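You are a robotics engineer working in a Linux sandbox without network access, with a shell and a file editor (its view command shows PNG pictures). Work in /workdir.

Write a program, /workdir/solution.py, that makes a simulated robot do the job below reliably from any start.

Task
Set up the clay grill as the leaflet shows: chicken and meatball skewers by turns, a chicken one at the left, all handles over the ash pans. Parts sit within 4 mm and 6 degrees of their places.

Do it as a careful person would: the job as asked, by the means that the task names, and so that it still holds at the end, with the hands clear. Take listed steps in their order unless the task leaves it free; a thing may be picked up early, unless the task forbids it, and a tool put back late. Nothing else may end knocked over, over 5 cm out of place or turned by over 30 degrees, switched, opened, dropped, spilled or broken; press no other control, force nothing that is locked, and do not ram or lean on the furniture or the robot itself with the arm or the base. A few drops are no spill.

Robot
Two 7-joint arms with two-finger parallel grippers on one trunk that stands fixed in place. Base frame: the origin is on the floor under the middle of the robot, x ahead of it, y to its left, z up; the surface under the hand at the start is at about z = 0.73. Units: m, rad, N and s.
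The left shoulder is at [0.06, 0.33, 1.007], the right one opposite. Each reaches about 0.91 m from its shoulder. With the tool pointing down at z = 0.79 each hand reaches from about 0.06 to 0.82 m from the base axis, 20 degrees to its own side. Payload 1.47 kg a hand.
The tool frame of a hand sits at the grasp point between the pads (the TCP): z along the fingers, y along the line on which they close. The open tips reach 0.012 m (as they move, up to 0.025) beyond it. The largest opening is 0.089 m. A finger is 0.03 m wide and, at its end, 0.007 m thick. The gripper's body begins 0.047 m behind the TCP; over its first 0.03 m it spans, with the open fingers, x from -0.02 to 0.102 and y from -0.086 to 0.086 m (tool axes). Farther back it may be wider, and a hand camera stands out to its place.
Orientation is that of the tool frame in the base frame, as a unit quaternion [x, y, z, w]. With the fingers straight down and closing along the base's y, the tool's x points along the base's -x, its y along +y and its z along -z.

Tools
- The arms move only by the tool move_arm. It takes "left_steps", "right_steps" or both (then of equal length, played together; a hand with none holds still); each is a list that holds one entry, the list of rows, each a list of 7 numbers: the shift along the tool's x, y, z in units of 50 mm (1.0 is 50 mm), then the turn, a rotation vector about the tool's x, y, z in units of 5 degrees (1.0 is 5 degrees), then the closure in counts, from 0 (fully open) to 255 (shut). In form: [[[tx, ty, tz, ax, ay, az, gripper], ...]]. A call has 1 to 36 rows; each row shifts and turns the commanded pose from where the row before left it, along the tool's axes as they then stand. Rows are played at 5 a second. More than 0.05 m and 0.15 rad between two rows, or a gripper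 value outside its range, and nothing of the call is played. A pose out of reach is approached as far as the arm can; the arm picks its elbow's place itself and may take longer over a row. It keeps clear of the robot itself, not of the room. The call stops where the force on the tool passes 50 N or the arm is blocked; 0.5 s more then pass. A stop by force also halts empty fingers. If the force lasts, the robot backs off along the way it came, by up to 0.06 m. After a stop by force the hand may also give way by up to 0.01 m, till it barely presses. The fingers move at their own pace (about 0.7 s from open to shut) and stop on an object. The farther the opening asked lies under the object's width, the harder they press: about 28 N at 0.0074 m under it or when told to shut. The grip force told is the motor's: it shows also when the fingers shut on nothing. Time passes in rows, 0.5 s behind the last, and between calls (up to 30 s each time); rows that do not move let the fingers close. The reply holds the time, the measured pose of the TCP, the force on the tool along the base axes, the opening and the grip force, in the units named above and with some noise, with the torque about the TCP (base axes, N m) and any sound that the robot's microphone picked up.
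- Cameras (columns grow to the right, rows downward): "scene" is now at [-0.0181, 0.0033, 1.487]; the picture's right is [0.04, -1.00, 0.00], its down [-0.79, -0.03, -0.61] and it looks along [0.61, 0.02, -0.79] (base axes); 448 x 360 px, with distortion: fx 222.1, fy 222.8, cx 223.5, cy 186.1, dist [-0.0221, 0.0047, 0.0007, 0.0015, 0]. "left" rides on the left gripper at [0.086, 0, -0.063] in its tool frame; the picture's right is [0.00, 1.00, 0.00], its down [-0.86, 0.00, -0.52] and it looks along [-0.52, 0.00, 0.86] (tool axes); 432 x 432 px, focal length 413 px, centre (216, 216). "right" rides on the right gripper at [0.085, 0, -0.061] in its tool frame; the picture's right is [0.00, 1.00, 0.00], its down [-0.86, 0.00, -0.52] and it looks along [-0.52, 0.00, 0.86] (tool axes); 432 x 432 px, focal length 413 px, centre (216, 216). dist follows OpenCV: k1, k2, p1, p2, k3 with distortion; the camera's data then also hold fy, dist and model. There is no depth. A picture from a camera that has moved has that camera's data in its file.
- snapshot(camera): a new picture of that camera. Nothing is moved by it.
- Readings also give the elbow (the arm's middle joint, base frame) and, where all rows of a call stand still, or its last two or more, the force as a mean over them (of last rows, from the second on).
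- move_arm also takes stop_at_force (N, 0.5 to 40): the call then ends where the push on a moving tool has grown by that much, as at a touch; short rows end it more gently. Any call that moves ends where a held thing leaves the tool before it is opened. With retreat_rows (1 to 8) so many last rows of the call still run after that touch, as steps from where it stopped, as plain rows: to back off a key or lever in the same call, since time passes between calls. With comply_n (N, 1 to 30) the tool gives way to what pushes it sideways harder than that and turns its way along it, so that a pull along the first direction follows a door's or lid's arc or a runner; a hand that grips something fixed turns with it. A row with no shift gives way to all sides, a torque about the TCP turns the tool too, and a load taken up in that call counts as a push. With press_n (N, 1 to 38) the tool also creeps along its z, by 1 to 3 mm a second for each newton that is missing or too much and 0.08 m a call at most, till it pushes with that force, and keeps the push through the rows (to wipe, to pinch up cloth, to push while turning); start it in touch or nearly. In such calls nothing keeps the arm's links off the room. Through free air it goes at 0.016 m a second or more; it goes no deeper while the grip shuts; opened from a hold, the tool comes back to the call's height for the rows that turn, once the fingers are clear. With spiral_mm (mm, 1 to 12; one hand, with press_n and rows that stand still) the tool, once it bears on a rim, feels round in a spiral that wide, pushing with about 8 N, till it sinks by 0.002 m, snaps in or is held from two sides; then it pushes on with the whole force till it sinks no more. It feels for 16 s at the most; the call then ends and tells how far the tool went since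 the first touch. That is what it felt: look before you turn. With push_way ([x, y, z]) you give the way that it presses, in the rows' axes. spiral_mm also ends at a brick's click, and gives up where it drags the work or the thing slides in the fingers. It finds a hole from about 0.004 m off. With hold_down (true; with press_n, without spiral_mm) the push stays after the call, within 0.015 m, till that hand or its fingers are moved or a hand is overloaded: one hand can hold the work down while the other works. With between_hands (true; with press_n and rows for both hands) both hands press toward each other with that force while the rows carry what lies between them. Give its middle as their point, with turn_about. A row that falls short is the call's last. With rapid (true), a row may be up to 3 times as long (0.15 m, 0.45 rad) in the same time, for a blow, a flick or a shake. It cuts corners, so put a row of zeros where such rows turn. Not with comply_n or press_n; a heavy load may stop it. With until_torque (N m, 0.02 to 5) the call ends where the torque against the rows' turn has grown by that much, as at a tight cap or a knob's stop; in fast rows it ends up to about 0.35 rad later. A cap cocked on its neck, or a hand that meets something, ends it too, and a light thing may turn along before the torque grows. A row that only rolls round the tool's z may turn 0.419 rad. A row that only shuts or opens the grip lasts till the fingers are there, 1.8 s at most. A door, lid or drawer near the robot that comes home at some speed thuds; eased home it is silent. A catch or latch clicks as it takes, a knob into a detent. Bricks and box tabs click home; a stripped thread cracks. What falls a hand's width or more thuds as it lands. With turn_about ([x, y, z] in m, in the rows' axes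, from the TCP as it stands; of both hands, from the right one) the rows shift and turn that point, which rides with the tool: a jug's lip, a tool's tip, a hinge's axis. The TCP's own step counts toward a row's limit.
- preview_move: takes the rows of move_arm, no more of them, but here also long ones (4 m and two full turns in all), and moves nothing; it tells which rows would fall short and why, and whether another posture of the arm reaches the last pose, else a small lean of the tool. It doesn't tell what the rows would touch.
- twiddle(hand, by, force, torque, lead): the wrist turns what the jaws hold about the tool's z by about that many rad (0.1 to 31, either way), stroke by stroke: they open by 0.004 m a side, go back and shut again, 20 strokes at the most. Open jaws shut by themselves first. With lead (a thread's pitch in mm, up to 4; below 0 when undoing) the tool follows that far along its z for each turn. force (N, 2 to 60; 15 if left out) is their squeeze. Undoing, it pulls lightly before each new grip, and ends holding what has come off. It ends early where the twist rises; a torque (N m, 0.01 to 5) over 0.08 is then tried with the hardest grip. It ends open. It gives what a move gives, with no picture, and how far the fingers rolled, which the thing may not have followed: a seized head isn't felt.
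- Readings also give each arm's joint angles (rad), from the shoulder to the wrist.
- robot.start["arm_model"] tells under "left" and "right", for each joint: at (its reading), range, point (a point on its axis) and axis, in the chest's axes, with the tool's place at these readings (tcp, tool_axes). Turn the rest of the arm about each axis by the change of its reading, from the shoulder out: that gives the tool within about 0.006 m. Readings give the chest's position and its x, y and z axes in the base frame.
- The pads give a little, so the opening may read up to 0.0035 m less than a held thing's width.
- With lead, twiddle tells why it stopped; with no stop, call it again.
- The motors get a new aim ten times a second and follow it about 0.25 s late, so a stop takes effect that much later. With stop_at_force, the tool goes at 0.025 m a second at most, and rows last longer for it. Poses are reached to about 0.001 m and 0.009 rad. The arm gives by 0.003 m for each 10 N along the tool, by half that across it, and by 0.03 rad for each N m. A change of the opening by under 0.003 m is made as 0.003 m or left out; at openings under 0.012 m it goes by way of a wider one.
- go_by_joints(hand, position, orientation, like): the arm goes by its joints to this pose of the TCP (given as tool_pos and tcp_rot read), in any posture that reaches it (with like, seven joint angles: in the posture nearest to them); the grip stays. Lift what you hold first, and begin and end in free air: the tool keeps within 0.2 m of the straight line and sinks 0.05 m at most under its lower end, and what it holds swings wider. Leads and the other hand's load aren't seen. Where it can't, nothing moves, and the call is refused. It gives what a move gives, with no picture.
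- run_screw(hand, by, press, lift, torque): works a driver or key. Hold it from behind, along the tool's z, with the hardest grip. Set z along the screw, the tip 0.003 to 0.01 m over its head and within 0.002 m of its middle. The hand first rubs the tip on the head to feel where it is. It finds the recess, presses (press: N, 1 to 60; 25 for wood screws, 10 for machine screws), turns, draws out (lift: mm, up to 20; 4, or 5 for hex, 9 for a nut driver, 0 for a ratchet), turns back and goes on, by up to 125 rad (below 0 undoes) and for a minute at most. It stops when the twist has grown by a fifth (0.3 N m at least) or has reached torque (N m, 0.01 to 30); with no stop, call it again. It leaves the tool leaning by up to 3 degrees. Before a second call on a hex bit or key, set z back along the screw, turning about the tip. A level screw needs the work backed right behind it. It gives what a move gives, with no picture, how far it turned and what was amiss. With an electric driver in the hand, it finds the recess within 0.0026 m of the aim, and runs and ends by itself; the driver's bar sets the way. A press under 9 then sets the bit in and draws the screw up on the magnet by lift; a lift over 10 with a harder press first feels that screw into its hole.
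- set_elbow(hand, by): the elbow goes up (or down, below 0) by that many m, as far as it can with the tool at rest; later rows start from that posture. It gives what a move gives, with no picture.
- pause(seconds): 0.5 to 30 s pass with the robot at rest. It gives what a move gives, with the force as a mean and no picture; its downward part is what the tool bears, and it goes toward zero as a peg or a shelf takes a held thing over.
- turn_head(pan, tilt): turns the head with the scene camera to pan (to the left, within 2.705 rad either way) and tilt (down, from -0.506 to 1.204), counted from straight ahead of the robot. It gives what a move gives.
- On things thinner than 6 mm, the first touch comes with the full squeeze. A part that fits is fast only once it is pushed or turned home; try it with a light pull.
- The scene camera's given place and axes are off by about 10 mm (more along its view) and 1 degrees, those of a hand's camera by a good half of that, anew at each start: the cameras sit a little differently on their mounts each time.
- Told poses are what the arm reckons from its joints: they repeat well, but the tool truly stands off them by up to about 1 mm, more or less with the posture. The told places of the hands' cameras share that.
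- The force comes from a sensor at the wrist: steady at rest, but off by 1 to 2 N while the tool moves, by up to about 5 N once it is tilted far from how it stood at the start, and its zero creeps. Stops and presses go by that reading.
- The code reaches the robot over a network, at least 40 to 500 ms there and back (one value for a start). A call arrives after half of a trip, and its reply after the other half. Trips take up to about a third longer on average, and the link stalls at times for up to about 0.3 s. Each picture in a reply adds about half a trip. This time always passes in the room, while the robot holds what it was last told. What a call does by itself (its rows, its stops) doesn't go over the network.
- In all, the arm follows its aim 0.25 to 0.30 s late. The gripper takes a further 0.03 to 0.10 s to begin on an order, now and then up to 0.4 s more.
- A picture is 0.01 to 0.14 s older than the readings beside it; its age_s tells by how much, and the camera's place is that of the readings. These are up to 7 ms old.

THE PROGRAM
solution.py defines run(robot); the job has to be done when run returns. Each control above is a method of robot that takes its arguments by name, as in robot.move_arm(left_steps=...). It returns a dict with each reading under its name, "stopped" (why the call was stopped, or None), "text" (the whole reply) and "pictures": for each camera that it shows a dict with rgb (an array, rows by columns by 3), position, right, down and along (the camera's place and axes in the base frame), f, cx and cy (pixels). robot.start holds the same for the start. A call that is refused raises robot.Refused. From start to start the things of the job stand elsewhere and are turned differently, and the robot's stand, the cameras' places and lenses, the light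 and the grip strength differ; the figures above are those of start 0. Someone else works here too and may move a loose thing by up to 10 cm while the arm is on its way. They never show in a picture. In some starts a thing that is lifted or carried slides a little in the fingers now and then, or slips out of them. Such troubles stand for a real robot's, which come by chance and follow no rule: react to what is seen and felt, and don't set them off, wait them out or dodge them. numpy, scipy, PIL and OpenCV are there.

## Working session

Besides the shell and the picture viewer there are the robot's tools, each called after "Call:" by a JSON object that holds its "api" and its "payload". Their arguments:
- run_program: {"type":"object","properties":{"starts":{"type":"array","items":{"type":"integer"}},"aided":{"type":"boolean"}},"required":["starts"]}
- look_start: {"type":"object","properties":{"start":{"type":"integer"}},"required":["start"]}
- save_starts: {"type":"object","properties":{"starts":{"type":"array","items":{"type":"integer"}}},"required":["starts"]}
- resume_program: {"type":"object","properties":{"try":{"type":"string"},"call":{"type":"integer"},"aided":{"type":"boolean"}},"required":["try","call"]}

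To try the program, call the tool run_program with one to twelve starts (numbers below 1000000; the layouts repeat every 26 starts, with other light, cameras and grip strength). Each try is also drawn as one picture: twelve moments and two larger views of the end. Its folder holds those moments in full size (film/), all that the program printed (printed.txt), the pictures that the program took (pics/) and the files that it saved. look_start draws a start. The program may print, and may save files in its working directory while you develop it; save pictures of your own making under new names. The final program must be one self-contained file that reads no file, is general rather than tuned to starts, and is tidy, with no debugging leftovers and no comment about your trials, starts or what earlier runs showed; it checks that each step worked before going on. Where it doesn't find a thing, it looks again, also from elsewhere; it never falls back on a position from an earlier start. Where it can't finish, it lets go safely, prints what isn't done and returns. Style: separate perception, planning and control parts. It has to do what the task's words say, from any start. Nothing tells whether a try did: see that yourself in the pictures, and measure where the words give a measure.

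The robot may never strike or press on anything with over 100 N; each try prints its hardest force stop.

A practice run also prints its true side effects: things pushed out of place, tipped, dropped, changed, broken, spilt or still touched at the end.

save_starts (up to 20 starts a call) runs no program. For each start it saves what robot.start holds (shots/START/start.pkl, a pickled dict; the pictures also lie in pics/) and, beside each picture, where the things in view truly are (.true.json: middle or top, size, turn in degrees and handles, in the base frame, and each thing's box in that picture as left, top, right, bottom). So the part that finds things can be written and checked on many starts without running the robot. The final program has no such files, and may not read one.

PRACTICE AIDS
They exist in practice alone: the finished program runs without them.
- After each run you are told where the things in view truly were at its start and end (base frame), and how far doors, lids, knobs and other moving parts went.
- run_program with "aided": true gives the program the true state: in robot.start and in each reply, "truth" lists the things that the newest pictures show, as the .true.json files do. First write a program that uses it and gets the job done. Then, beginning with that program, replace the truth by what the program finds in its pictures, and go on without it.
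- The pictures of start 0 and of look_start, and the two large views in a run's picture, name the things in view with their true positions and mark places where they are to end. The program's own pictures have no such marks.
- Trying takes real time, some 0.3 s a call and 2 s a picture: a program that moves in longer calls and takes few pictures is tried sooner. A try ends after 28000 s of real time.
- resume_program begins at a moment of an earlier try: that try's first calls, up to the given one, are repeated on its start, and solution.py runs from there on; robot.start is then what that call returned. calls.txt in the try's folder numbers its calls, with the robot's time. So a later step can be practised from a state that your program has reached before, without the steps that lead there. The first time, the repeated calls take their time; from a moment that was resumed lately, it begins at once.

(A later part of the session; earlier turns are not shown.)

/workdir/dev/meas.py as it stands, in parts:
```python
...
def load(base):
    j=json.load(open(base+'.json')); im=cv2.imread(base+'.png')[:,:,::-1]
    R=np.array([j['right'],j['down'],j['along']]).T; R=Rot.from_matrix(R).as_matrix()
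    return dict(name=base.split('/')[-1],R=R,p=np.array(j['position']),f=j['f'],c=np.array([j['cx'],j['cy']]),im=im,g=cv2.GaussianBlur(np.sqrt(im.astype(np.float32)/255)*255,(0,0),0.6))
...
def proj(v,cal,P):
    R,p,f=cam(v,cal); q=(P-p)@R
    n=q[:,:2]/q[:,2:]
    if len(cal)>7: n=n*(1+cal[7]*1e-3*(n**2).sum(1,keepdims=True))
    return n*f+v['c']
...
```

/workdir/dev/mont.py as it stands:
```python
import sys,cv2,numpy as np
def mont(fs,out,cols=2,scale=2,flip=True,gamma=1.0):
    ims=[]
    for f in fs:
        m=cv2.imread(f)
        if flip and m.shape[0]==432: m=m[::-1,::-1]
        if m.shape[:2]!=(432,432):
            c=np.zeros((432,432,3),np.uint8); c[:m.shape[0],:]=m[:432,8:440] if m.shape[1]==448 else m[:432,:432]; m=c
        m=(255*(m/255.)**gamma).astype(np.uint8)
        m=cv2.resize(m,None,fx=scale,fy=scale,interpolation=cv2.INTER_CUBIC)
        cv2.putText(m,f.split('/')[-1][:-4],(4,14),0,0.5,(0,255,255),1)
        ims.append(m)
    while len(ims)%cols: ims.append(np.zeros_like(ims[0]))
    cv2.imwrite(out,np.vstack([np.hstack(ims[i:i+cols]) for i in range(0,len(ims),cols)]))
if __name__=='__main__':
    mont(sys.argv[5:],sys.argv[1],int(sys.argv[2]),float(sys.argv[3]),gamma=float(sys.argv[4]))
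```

View /workdir/tmp/a.png

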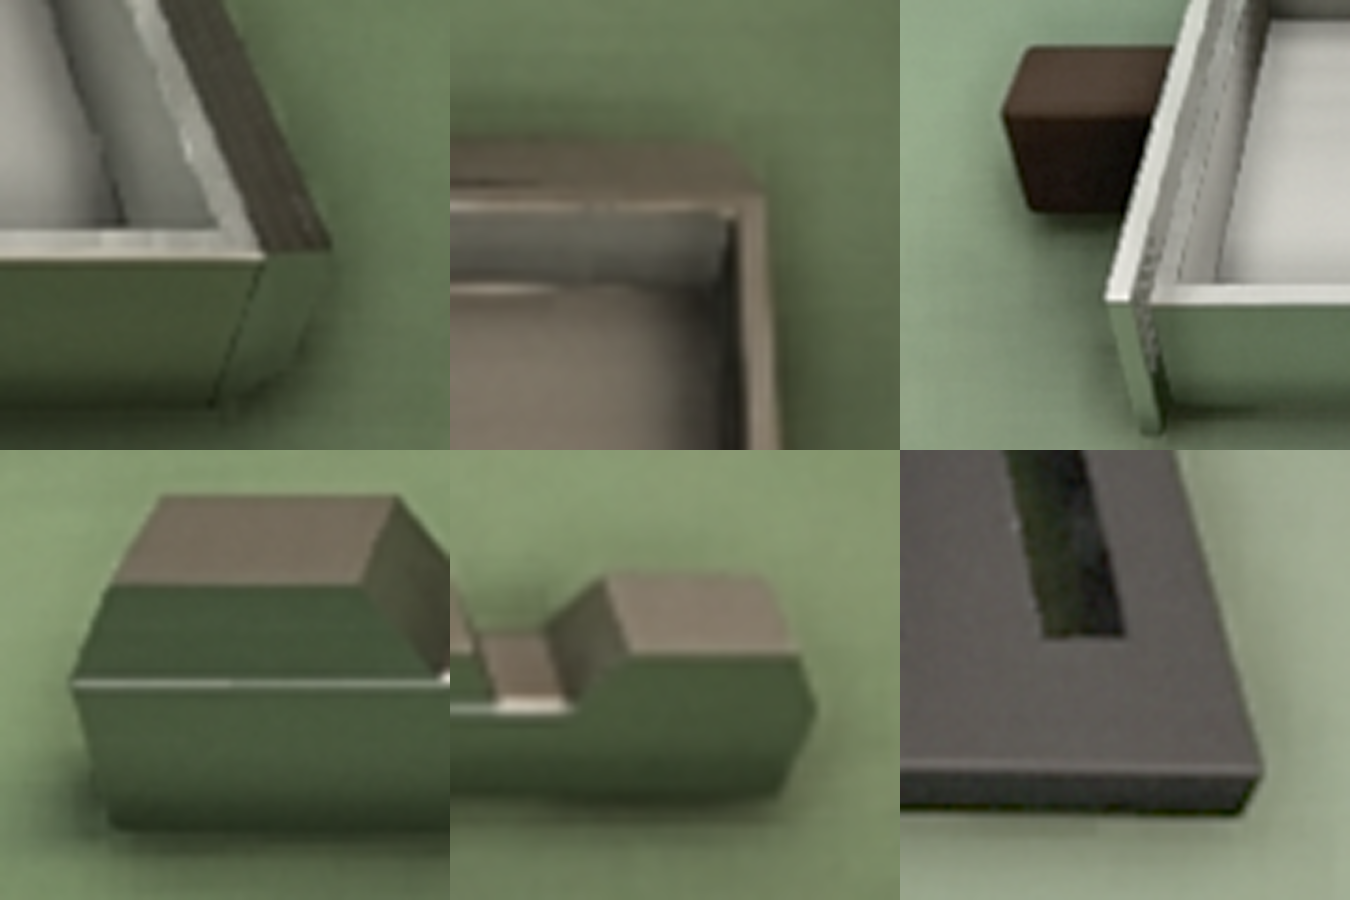

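View /workdir/tmp/b.png

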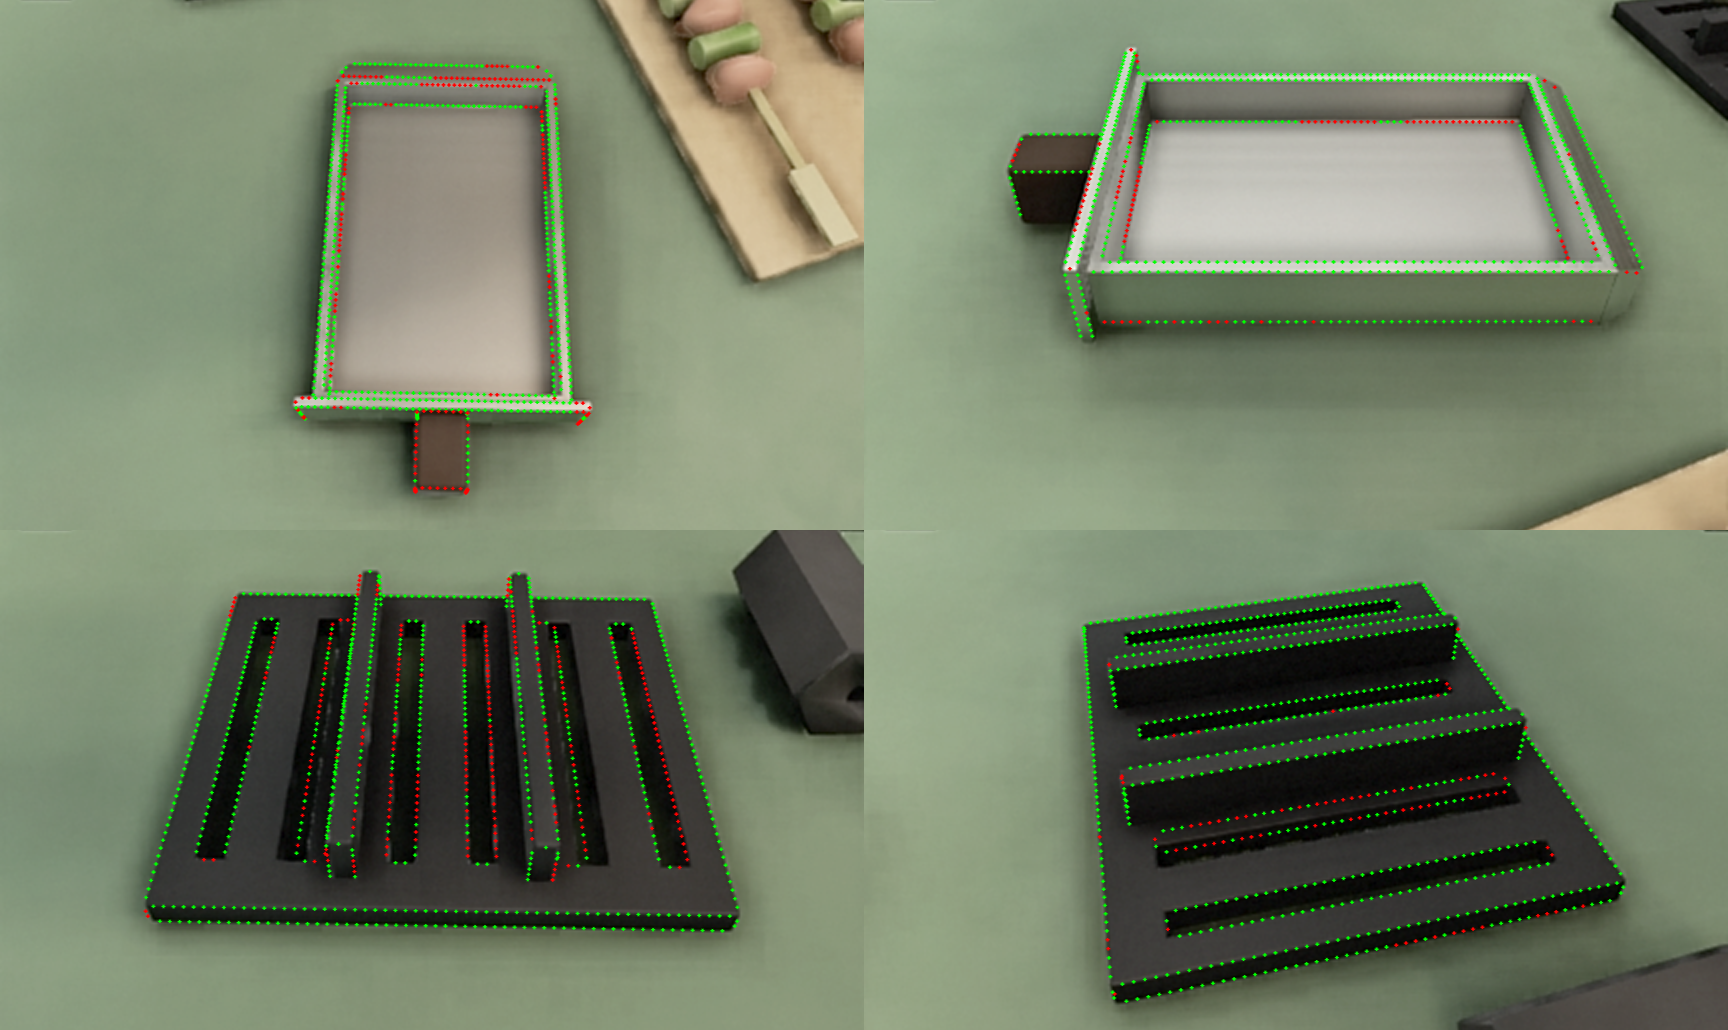

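```bash
cd /workdir; cat > dev/probe_base.py <<'EOF'
import numpy as np, os, sys, time, json, cv2
from scipy.spatial.transform import Rotation as Rot
np.set_printoptions(precision=4,suppress=True,linewidth=200)
FLIP = np.diag([1., -1, -1])
def Rz(a): return Rot.from_euler('z', a, degrees=True).as_matrix()
def Ry(a): return Rot.from_euler('y', a, degrees=True).as_matrix()
def Rx(a): return Rot.from_euler('x', a, degrees=True).as_matrix()
def O(yaw=0, tilt=0, roll=0): return Rz(yaw) @ Ry(-tilt) @ FLIP @ Rz(roll)
class Arm:
    def __init__(s, robot, side, st):
        s.robot, s.side, s.st = robot, side, st
        s.grip = 0
    @property
    def p(s): return np.array(s.st['r'][s.side + '_tool_pos'])
    @property
    def R(s): return Rot.from_quat(s.st['r'][s.side + '_tcp_rot']).as_matrix()
    def rows(s, p, R, step=0.045, turn=0.13, grip=None):
        p0, R0 = s.p, s.R
        rv = Rot.from_matrix(R0.T @ R).as_rotvec()
        n = int(max(1, np.ceil(np.linalg.norm(np.array(p) - p0) / step), np.ceil(np.linalg.norm(rv) / turn)))
        out = []
        Rc = R0
        if grip is not None: s.grip = grip
        for i in range(n):
            d = Rc.T @ (np.array(p) - p0) / n
            out.append([*(d / 0.05), *(np.degrees(rv / n) / 5), s.grip])
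            Rc = Rc @ Rot.from_rotvec(rv / n).as_matrix()
        return [[float(x) for x in r] for r in out]
    def raw(s, rows, **kw):
        s.st['r'] = s.robot.move_arm(**{s.side + '_steps': [rows]}, **kw); return s.st['r']
    def go(s, p, R=None, step=0.045, grip=None, quiet=False, **kw):
        R = s.R if R is None else R
        rows = s.rows(p, R, step=step, grip=grip)
        for i in range(0, len(rows), 36): s.raw(rows[i:i + 36], **kw)
        r = s.st['r']
        if not quiet: print(s.side[0], np.round(p, 3), 'err', ((s.p - p)*1e3).round(1), (Rot.from_matrix(s.R @ R.T).as_rotvec()*1e3).round(0), r['stopped'], r['time'], r[s.side+'_joint angles'])
        return r
    def flip(s):
        sg = -1 if s.side == 'left' else 1
        s.raw([[0,0,0,0,0,sg*36/8,0]]*8)
    def snap(s, name):
        r = s.robot.snapshot(camera=s.side)
        pic = r['pictures'][s.side]
        cv2.imwrite(f'v_{name}.png', pic['rgb'][:, :, ::-1])
        json.dump({k: (np.array(v).tolist()) for k, v in pic.items() if k != 'rgb'} | {'truth': r.get('truth'), 'tool': [s.p.tolist(), s.R.tolist()], 'other': {k: v for k, v in s.st['r'].items() if 'tool_pos' in k or 'tcp_rot' in k or 'width' in k}}, open(f'v_{name}.json', 'w'))
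        Rc = np.array([pic['right'], pic['down'], pic['along']]).T
        print('  mount', name, (s.R.T @ (pic['position'] - s.p) * 1e3).round(1), s.R.T @ pic['along'])
        return r
    def shot(s, name, target, dist, yaw, tilt, roll=0):
        R = O(yaw, tilt, roll)
        p = np.array(target) - dist * R @ np.array([-0.517, 0, 0.856]) - R @ np.array([0.086, 0, -0.063])
        s.go([p[0], p[1], s.p[2]] if p[2] < s.p[2] else [s.p[0], s.p[1], p[2]], R, quiet=True)
        s.go(p, R)
        s.st['r'] = s.robot.pause(seconds=0.5)
        s.snap(name)
EOF
cat dev/probe_base.py > solution.py; cat >> solution.py <<'EOF'
def run(robot):
    st = {'r': robot.start}
    L, Rr = Arm(robot, 'left', st), Arm(robot, 'right', st)
    L.go([0.45, 0.25, 1.0]); L.flip(); Rr.go([0.45, -0.3, 1.0]); Rr.flip()
    # accuracy
    for tgt, R in (([0.55, 0.15, 0.92], O(10, 0)), ([0.68, 0.06, 0.90], O(80, 0))):
        for i in range(4): L.go(np.array(tgt), R)
        for i in range(2):
            L.raw([[0]*7]); print('zero', L.p, st['r']['left_tcp_rot'])
        st['r'] = robot.pause(seconds=1.0); print('pause', L.p, st['r']['left_tcp_rot'])
        for i in range(4):
            L.raw([[0.006,0,0,0,0,0.03,0]]); print('0.3mm', L.p, st['r']['left_tcp_rot'])
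    # leaflet close-up
    L.go([0.6, 0.1, 0.98], O(0, 30))
    L.shot('grill_down', [0.624, 0.066, 0.845], 0.30, 0, 31)
    L.shot('behind', [0.78, 0.12, 0.73], 0.35, 0, 31)
    L.shot('leaf', [0.86, 0.1, 0.80], 0.25, 0, 75)
    L.go([0.55, 0.2, 1.0], O(0, 30))
    # side views
    L.shot('chick_down', [0.614, 0.322, 0.745], 0.22, 0, 31)
    L.shot('chick_side', [0.57, 0.376, 0.745], 0.16, 90, -25)
    L.go([0.55, 0.3, 0.9], O(0, 0))
    L.shot('rail_end', [0.419+0.14*0.298, 0.172+0.14*0.954, 0.745], 0.14, 73, -30)
    L.go([0.5, 0.3, 0.95], O(0, 0))
    Rr.shot('meat_down', [0.61, -0.205, 0.745], 0.22, 0, 31)
    Rr.shot('far_right', [0.85, -0.3, 0.73], 0.38, 0, 50)
    Rr.go([0.5, -0.3, 1.0], O(0, 0))
    # the right gripper seen by the left camera
    for nm, yaw, grip in (('open', 90, 0), ('52', 90, 105), ('shut', 90, 255), ('side', 0, 105)):
        Rr.go([0.45, -0.12, 0.93], O(yaw, 0), grip=grip); Rr.go([0.45, -0.12, 0.93], O(yaw, 0), quiet=True)
        L.shot('grip_' + nm, [0.45, -0.12, 0.98], 0.36, -90, 90, 180 if 0 else 0) if 0 else L.shot('grip_' + nm, [0.45, -0.12, 0.98], 0.36, 90, -55)
        print(st['r']['right_gripper_width'])
    for g in (20, 60, 100, 140, 180, 200, 220, 235, 245, 255, 245, 235, 220, 200, 100):
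        Rr.raw([[0]*6+[g]]); print(g, st['r']['right_gripper_width'], st['r']['right_grasp_force'], st['r']['time'])
    print(st['r']['text'])
    print(robot.preview_move(right_steps=[[[10,0,0,0,0,0,0]]]))
EOF
```

```text
(no output)
```

Call:
{"api": "run_program", "payload": {"starts": [0]}}

```text
start 0: the program ran to its end; ended at 130 s after 103 calls; force stops 0; side effects: none; picture: runs/005_start0/film.png
truly, at the start (base frame, m): clay grill middle [0.624, 0.066, 0.787], turned -92.0 degrees; ash pan middle [0.572, 0.506, 0.742], turned -111.0 degrees; fire grate middle [0.763, 0.502, 0.74], turned -96.0 degrees; charcoal stick middle [0.754, 0.285, 0.744], turned -94.0 degrees; charcoal stick middle [0.782, 0.4, 0.744], turned -93.0 degrees; skewer rail middle [0.419, 0.172, 0.741], turned -107.0 degrees; ash pan middle [0.568, -0.422, 0.742], turned -95.0 degrees; fire grate middle [0.786, -0.372, 0.74], turned -77.0 degrees; charcoal stick middle [0.754, -0.199, 0.744], turned -63.0 degrees; charcoal stick middle [0.888, -0.212, 0.744], turned -105.0 degrees; skewer rail middle [0.478, -0.121, 0.741], turned -91.0 degrees; chicken skewer middle [0.614, 0.376, 0.748], turned -90.0 degrees; meatball skewer middle [0.605, -0.152, 0.748], turned -85.0 degrees; chicken skewer middle [0.614, 0.322, 0.748], turned -90.0 degrees; meatball skewer middle [0.61, -0.205, 0.748], turned -85.0 degrees; chicken skewer middle [0.614, 0.268, 0.748], turned -90.0 degrees
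truly, at the end (base frame, m): clay grill middle [0.624, 0.066, 0.787], turned -92.0 degrees; ash pan middle [0.572, 0.506, 0.742], turned -111.0 degrees; fire grate middle [0.763, 0.502, 0.74], turned -96.0 degrees; charcoal stick middle [0.754, 0.285, 0.744], turned -94.0 degrees; skewer rail middle [0.419, 0.172, 0.741], turned -107.0 degrees; ash pan middle [0.568, -0.422, 0.742], turned -95.0 degrees; fire grate middle [0.786, -0.372, 0.74], turned -77.0 degrees; skewer rail middle [0.478, -0.121, 0.741], turned -91.0 degrees; chicken skewer middle [0.614, 0.376, 0.748], turned -90.0 degrees; meatball skewer middle [0.605, -0.152, 0.748], turned -85.0 degrees; chicken skewer middle [0.614, 0.322, 0.748], turned -90.0 degrees; meatball skewer middle [0.61, -0.205, 0.748], turned -85.0 degrees; chicken skewer middle [0.614, 0.268, 0.748], turned -90.0 degrees; meatball skewer middle [0.615, -0.259, 0.748], turned -85.0 degrees; serving board middle [0.611, -0.205, 0.734], turned -85.0 degrees; serving board middle [0.615, 0.322, 0.734], turned -90.0 degrees
[-0.5161 -0.0002  0.8566]
0.0888
r [ 0.45 -0.12  0.93] err [-0.2 -0.1  0.3] [-3.  6.  3.] None 94.9 [-0.026, -0.051, 0.513, 2.199, 0.03, 0.991, -1.105]
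l [0.45  0.138 1.039] err [0.6 0.1 0.2] [-0.  6.  3.] None 97.5 [1.396, -0.737, -1.14, 2.384, 0.351, 0.833, 1.644]
  mount grip_52 [ 86.1   0.1 -62.7] [-0.5163  0.0009  0.8565]
0.0521
r [ 0.45 -0.12  0.93] err [ 0.1  0.2 -0.3] [1. 1. 6.] None 100.3 [-0.026, -0.051, 0.513, 2.203, 0.033, 0.984, -1.108]
l [0.45  0.138 1.039] err [-0.4  0.2  0.1] [-0. -4.  2.] None 103.1 [1.388, -0.74, -1.131, 2.391, 0.349, 0.824, 1.641]
  mount grip_shut [ 85.8   0.2 -62.5] [-0.5159 -0.0003  0.8567]
0.0
r [ 0.45 -0.12  0.93] err [ 0.2  0.1 -0.7] [ 4. -2.  4.] None 107.8 [-0.051, -0.054, 0.536, 2.208, 0.035, 0.977, 0.464]
l [0.45  0.138 1.039] err [0.7 0.2 0.1] [ 0.  4. -7.] None 110.5 [1.401, -0.733, -1.145, 2.377, 0.351, 0.841, 1.639]
  mount grip_side [ 85.9   0.  -62.4] [-0.5168 -0.0005  0.8562]
0.0521
20 0.0821 0.1 112.9
60 0.068 0.1 114.0
100 0.054 0.1 115.1
140 0.04 0.0 116.2
180 0.0259 0.1 117.3
200 0.0189 0.2 118.3
220 0.0119 0.1 119.6
235 0.0059 0.0 120.7
245 0.0041 0.0 122.1
255 0.0 22.7 123.2
245 0.0041 0.1 124.5
235 0.0059 0.1 125.9
220 0.0119 0.1 126.9
200 0.0189 0.1 128.0
100 0.054 0.2 129.3
time: 129.3
left_tool_pos: [0.4498, 0.1383, 1.0387]
left_tcp_rot: [0.629, 0.626, -0.329, 0.324]
left_ft_force: [-0.1, 0.4, -0.4]
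left_mean force: [0.05, 0.35, -0.32]
left_moment: [-0.12, -0.04, -0.06]
left_gripper_width: 0.0888
left_grasp_force: 0.0
left_joint angles: [1.398, -0.735, -1.141, 2.379, 0.351, 0.841, 1.639]
left_elbow: [0.0759, 0.5159, 1.2389]
right_tool_pos: [0.4495, -0.1198, 0.9301]
right_tcp_rot: [1.0, -0.003, -0.003, 0.003]
right_ft_force: [-0.1, 0.1, 0.0]
right_mean force: [-0.16, 0.0, 0.17]
right_moment: [0.0, -0.01, 0.0]
right_gripper_width: 0.054
right_grasp_force: 0.2
right_joint angles: [-0.049, -0.049, 0.538, 2.197, 0.026, 0.995, 0.478]
right_elbow: [0.092, -0.3052, 1.3022]
right joints allow a turn about the tool's z of: [2.618, -3.491]
chest position: [-0.0002, -0.0002, 1.007]
chest axes: [[1.0, 0.0, 0.0], [0.0, 1.0, 0.0], [0.0, 0.0, 1.0]]
head pan, tilt: [0.04, 0.915]
{'stopped': None, 'text': 'right hand would fall short: row 1 (row 1: the arm is stretched; short by 0.22 m and 0.0 rad; no clear posture reaches the last pose from here)', 'right hand would fall short': 'row 1 (row 1: the arm is stretched; short by 0.22 m and 0.0 rad; no clear posture reaches the last pose from here)', 'pictures': {}}
```

```bash
cd /workdir; R=runs/005_start0; head -58 $R/printed.txt | cut -c1-170; sed -i 's/if flip and m.shape\[0\]==432: m=m\[::-1,::-1\]/pass/' dev/mont.py; python3 dev/mont.py tmp/a.png 4 1 0.8 $R/v_{grill_down,behind,leaf,chick_down,chick_side,rail_end,meat_down,far_right}.png;  python3 dev/mont.py tmp/b.png 4 1 0.6 $R/v_grip_{open,52,shut,side}.png
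```

```text
l [0.45 0.25 1.  ] err [ 0.1  0.7 -0.4] [0. 0. 0.] None 1.8 [0.778, -0.302, -0.518, 2.213, -0.159, 1.197, -2.803]
r [ 0.45 -0.3   1.  ] err [-0.4 -0.5 -0.1] [0. 0. 0.] None 5.1 [1.44, -0.756, -1.061, 2.194, -0.649, 1.417, -2.501]
l [0.55 0.15 0.92] err [ 0.6 -0.1  0.6] [ 4. -4. -0.] None 9.0 [0.4, 0.218, -0.049, 1.908, 0.007, 1.016, 0.524]
l [0.55 0.15 0.92] err [-0.5 -0.6  0. ] [-2.  2. -0.] None 10.0 [0.396, 0.216, -0.049, 1.911, 0.016, 1.014, 0.517]
l [0.55 0.15 0.92] err [ 0.3  0.9 -0.5] [-2.  2. -0.] None 10.8 [0.396, 0.218, -0.049, 1.909, 0.016, 1.014, 0.515]
l [0.55 0.15 0.92] err [-0.8 -0.4 -0.4] [-2.  2. -0.] None 11.8 [0.398, 0.216, -0.049, 1.913, 0.014, 1.014, 0.517]
zero [0.5493 0.1497 0.9196] [0.996, 0.087, -0.001, 0.001]
zero [0.5493 0.1497 0.9196] [0.996, 0.087, -0.001, 0.001]
pause [0.5493 0.1497 0.9196] [0.996, 0.087, -0.001, 0.001]
0.3mm [0.5503 0.1495 0.9195] [0.996, 0.087, -0.001, 0.001]
0.3mm [0.5503 0.1494 0.9196] [0.996, 0.087, -0.001, 0.001]
0.3mm [0.5503 0.1494 0.9196] [0.997, 0.083, -0.001, 0.001]
0.3mm [0.5503 0.1495 0.9196] [0.997, 0.083, -0.001, 0.001]
l [0.68 0.06 0.9 ] err [1.  0.1 1. ] [ 4. -2.  3.] None 21.4 [0.546, 0.834, -0.246, 1.026, 0.183, 1.299, 1.728]
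l [0.68 0.06 0.9 ] err [ 0.  -0.1 -0.7] [ 3. -3.  0.] None 22.3 [0.548, 0.829, -0.244, 1.042, 0.183, 1.29, 1.726]
l [0.68 0.06 0.9 ] err [-0.2  0.4  0.4] [-5. -4.  0.] None 23.2 [0.545, 0.824, -0.243, 1.049, 0.188, 1.285, 1.721]
l [0.68 0.06 0.9 ] err [ 0.   0.2 -0.7] [2. 7. 0.] None 24.0 [0.543, 0.84, -0.243, 1.021, 0.185, 1.307, 1.726]
zero [0.6799 0.0601 0.8993] [0.766, 0.643, -0.002, -0.003]
zero [0.6799 0.0601 0.8993] [0.766, 0.643, -0.002, -0.003]
pause [0.6799 0.0601 0.8993] [0.766, 0.643, -0.002, -0.003]
0.3mm [0.6799 0.0601 0.8993] [0.769, 0.64, -0.001, -0.003]
0.3mm [0.6799 0.0601 0.8993] [0.769, 0.64, -0.001, -0.003]
0.3mm [0.6795 0.0611 0.8992] [0.769, 0.64, -0.001, -0.003]
0.3mm [0.6795 0.0611 0.8994] [0.769, 0.64, -0.001, -0.003]
l [0.6  0.1  0.98] err [ 0.4  0.7 -0.2] [ 1. -2. -4.] None 34.2 [0.654, 0.103, -0.215, 2.066, -0.394, 0.527, 0.738]
l [0.583 0.066 1.047] err [1.1 1.4 1.1] [-2. -8.  1.] None 36.2 [0.691, 0.035, -0.157, 1.951, -0.408, 0.714, 0.791]
  mount grill_down [ 86.2   0.8 -62.8] [-0.5173 -0.0018  0.8558]
l [0.74  0.12  0.982] err [-0.1 -0.3 -0.7] [-0.  5. -6.] None 41.8 [0.471, 0.492, -0.171, 1.545, -0.155, 0.606, 0.438]
  mount behind [ 86.2   0.8 -63.1] [-0.517  -0.0013  0.856 ]
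l [0.725 0.1   0.881] err [1.  0.2 0.3] [ 0. -8.  0.] None 46.5 [1.36, 1.431, -1.292, 1.981, -0.012, -0.578, 1.391]
  mount leaf [ 86.    0.5 -63.1] [-0.5173 -0.0005  0.8558]
l [0.55 0.2  1.  ] err [-0.3 -0.6 -1.1] [-5. -5.  5.] None 50.2 [1.517, -0.468, -1.115, 2.292, -0.942, 0.744, 0.965]
l [0.573 0.322 0.867] err [0.6 1.2 0.7] [ 8. -2.  2.] None 52.8 [1.751, -0.487, -1.806, 2.367, -1.393, 0.37, 1.051]
  mount chick_down [ 86.1   0.5 -62.5] [-0.5178 -0.0016  0.8555]
l [0.57  0.404 0.813] err [-0.2 -0.7 -0.7] [2. 2. 1.] None 58.8 [1.878, -0.852, -2.025, 1.929, -0.408, 0.935, 1.571]
  mount chick_side [ 85.5   0.2 -63. ] [-0.5151 -0.001   0.8571]
l [0.55 0.3  0.9 ] err [0.4 1.7 0.5] [-4.  2.  4.] None 63.5 [1.939, -0.745, -1.646, 2.007, -0.805, 1.204, 0.625]
l [0.466 0.321 0.801] err [-0.2  0.2 -0.2] [-1.  1. -2.] None 67.6 [1.705, -0.798, -1.869, 2.274, -0.375, 0.902, 1.381]
  mount rail_end [ 85.7   0.2 -62.4] [-0.5161  0.0004  0.8565]
l [0.5  0.3  0.95] err [0.4 0.4 0.5] [-2. -2.  2.] None 71.9 [1.665, -0.698, -1.351, 2.128, -0.714, 1.279, 0.621]
r [ 0.569 -0.205  0.867] err [ 0.7 -0.6 -0.1] [-1.  1. -2.] None 75.2 [0.705, 0.143, -0.513, 2.423, -0.595, 0.077, 0.799]
  mount meat_down [ 85.    0.2 -60. ] [-0.5166 -0.0022  0.8562]
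r [ 0.72  -0.3    0.983] err [0.2 0.  0.8] [-4.  2. -2.] None 79.3 [0.049, 0.276, -0.091, 2.051, -0.649, -0.068, 0.641]
  mount far_right [ 85.3   0.2 -59.7] [-0.5182 -0.002   0.8552]
r [ 0.5 -0.3  1. ] err [0.1 0.3 0.2] [ 4. -4.  8.] None 83.0 [-0.326, -0.127, 0.375, 2.075, 0.054, 1.182, 0.017]
r [ 0.45 -0.12  0.93] err [ 1.4 -0.1 -0.5] [-1.  4. -7.] None 86.2 [-0.028, -0.045, 0.513, 2.197, 0.028, 0.99, -1.094]
l [0.45  0.138 1.039] err [-0.2 -0.1 -0. ] [ 2. -2.  3.] None 92.1 [1.389, -0.738, -1.131, 2.391, 0.347, 0.826, 1.644]
  mount grip_open [ 85.9  -0.  -62.6] [-0.5161 -0.0002  0.8566]
0.0888
r [ 0.45 -0.12  0.93] err [-0.2 -0.1  0.3] [-3.  6.  3.] None 94.9 [-0.026, -0.051, 0.513, 2.199, 0.03, 0.991, -1.105]
l [0.45  0.138 1.039] err [0.6 0.1 0.2] [-0.  6.  3.] None 97.5 [1.396, -0.737, -1.14, 2.384, 0.351, 0.833, 1.644]
  mount grip_52 [ 86.1   0.1 -62.7] [-0.5163  0.0009  0.8565]
0.0521
r [ 0.45 -0.12  0.93] err [ 0.1  0.2 -0.3] [1. 1. 6.] None 100.3 [-0.026, -0.051, 0.513, 2.203, 0.033, 0.984, -1.108]
l [0.45  0.138 1.039] err [-0.4  0.2  0.1] [-0. -4.  2.] None 103.1 [1.388, -0.74, -1.131, 2.391, 0.349, 0.824, 1.641]
  mount grip_shut [ 85.8   0.2 -62.5] [-0.5159 -0.0003  0.8567]
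0.0
r [ 0.45 -0.12  0.93] err [ 0.2  0.1 -0.7] [ 4. -2.  4.] None 107.8 [-0.051, -0.054, 0.536, 2.208, 0.035, 0.977, 0.464]
```

View /workdir/tmp/a.png

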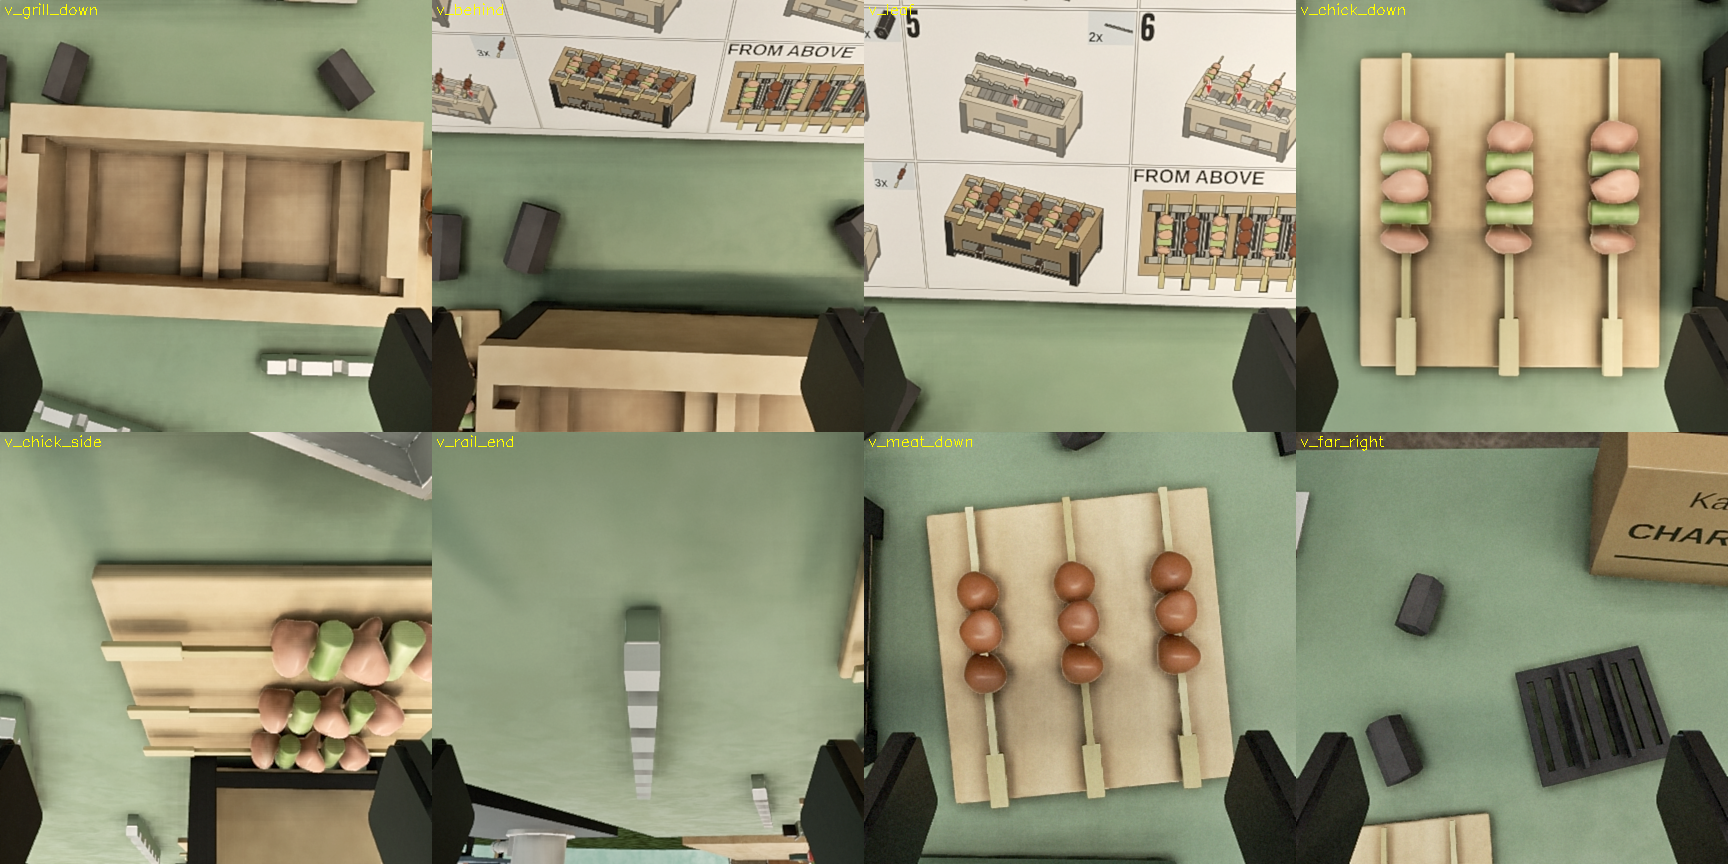

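View /workdir/tmp/b.png

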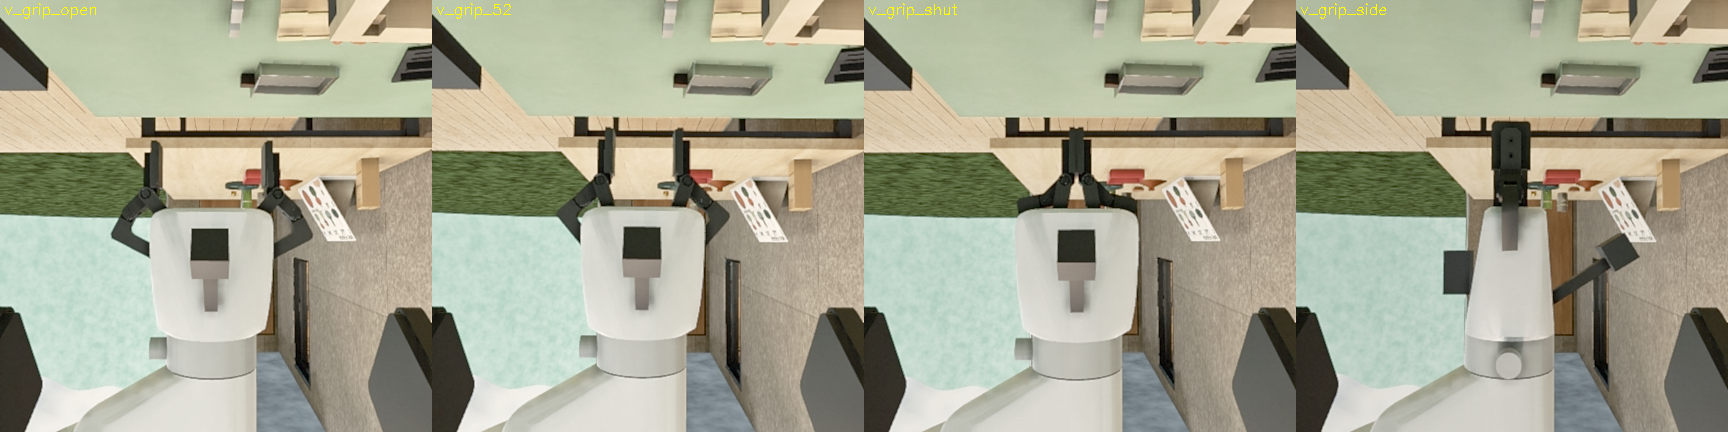

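```bash
cd /workdir/dev; cat > m4.py <<'EOF'
from meas import *
R='../runs/005_start0/v_'
cal=[-.2,-.2,-4.2,3,1.2,1,0]
out=[]
for n,ax,off,rng in (('grip_open',1,0.0,(-100,100)),('grip_52',1,0.0,(-100,100)),('grip_side',0,0.0,(-80,120))):
    v=load(R+n); o=json.load(open(R+n+'.json'))['other']
    Rt=Rot.from_quat(o['right_tcp_rot']).as_matrix(); p=np.array(o['right_tool_pos'])
    s=3
    a,z=np.meshgrid(np.arange(rng[0],rng[1],1/s),np.arange(-170,40,1/s))
    P=np.zeros(a.shape+(3,)); P[...,ax]=a; P[...,2]=z
    uv=proj(v,cal,(P.reshape(-1,3)*1e-3)@Rt.T+p).reshape(a.shape+(2,)).astype(np.float32)-.5
    m=cv2.remap((255*(v['im'][:,:,::-1]/255.)**.55).astype(np.uint8),uv[...,0],uv[...,1],cv2.INTER_CUBIC)
    for k in range(rng[0],rng[1],10):
        for j in range(-170,40,10): cv2.circle(m,((k-rng[0])*s,(j+170)*s),2 if (k%50==0 and j%50==0) else 1,(0,0,255) if k and j else (255,0,0),-1)
    out.append(m)
cv2.imwrite('../tmp/a.png',np.hstack(out))
# leaflet, from above
im=cv2.imread('../runs/003_start0/pics/008_left.png')[::-1,::-1]
src=np.float32([[501,463],[831,467],[836,635],[498,629]])/2-.25
H=cv2.getPerspectiveTransform(src,np.float32([[-150,-75],[150,-75],[150,75],[-150,75]])*3+np.float32([480,270]))
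m=cv2.warpPerspective(im,H,(960,620),flags=cv2.INTER_CUBIC)
for y in range(-80,110,10): cv2.line(m,(0,270+3*y),(25 if y else 60,270+3*y),(0,0,255),1); cv2.line(m,(470,270+3*y),(490,270+3*y),(0,0,255),1)
def cr(n,u,v,r): return cv2.resize(cv2.imread(R+n+'.png')[v-r:v+r,u-r:u+r],(310,310),interpolation=cv2.INTER_CUBIC)
m=np.hstack([m,np.vstack([cr('rail_end',210,200,35),cr('chick_side',145,220,50)])])
cv2.imwrite('../tmp/b.png',m)
EOF
python3 m4.py
```

```text
(no output)
```

View /workdir/tmp/a.png

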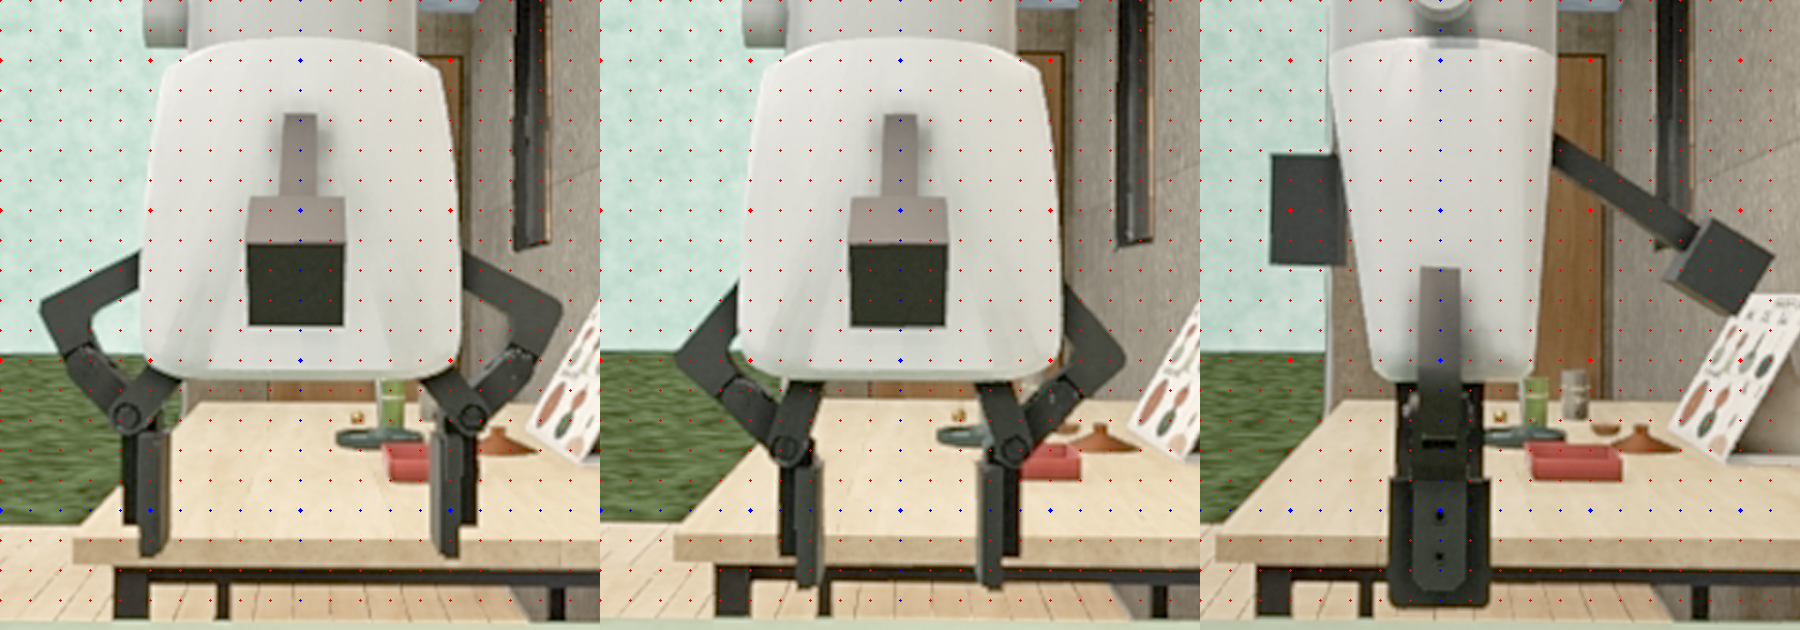

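View /workdir/tmp/b.png

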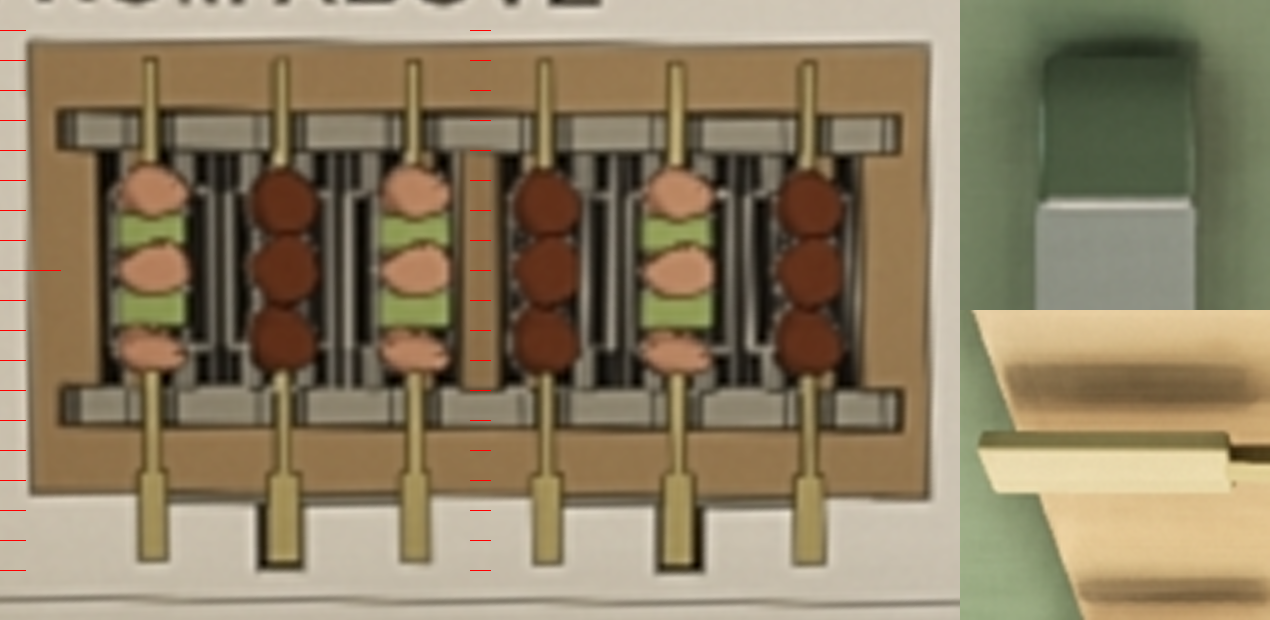

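```bash
cd /workdir
cat dev/probe_base.py > solution.py; cat >> solution.py <<'EOF'
def look(A, name, target, dist, yaw, lean, radial=True):
    sh = np.array([0.06, 0.33 if A.side == 'left' else -0.33, 1.007])
    az = np.degrees(np.arctan2(target[1] - sh[1], target[0] - sh[0])) if radial else 0
    R = Rz(az) @ Ry(-lean) @ Rz(yaw - az) @ FLIP
    p = np.array(target) - dist * R @ np.array([-0.517, 0, 0.856]) - R @ np.array([0.086, 0, -0.063])
    A.go(p, R); A.snap(name)
def run(robot):
    t0 = time.time()
    st = {'r': robot.start}
    L, Rr = Arm(robot, 'left', st), Arm(robot, 'right', st)
    def park(A):
        s = 1 if A.side == 'left' else -1
        st['r'] = robot.go_by_joints(hand=A.side, position=[0.38, s * 0.42, 1.04], orientation=[1, 0, 0, 0], like=[0.2, -0.4, -0.4, 2.2, -0.15, 1.3, -0.25])
        print('park', st['r']['time'], st['r'][A.side + '_joint angles'], st['r']['stopped'])
    park(L); park(Rr)
    G = np.array([t['centre'] for t in robot.start['truth'] if t['name'] == 'clay grill'][0]); G[2] = 0.83
    for A, pts in ((L, [(0.52, 0.45), (0.80, 0.45), (0.79, 0.16), (0.50, 0.14)]), (Rr, [(0.50, -0.36), (0.80, -0.36), (0.79, -0.09), (0.50, -0.08)])):
        for i, (x, y) in enumerate(pts): look(A, f'{A.side}_s{i}', [x, y, 0.73], 0.42, 0, 31.15, False)
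        look(A, f'{A.side}_c0', G, 0.30, 0, 40, False)
        look(A, f'{A.side}_c1', G, 0.24, 80, 15)
        look(A, f'{A.side}_c2', G, 0.24, 0, 12)
        look(A, f'{A.side}_c3', G, 0.24, -80, 15)
        A.go(A.p + [-0.05, 0, 0.03], O(0, 10))
        park(A)
    print('wall', time.time() - t0)
EOF
```

```text
(no output)
```

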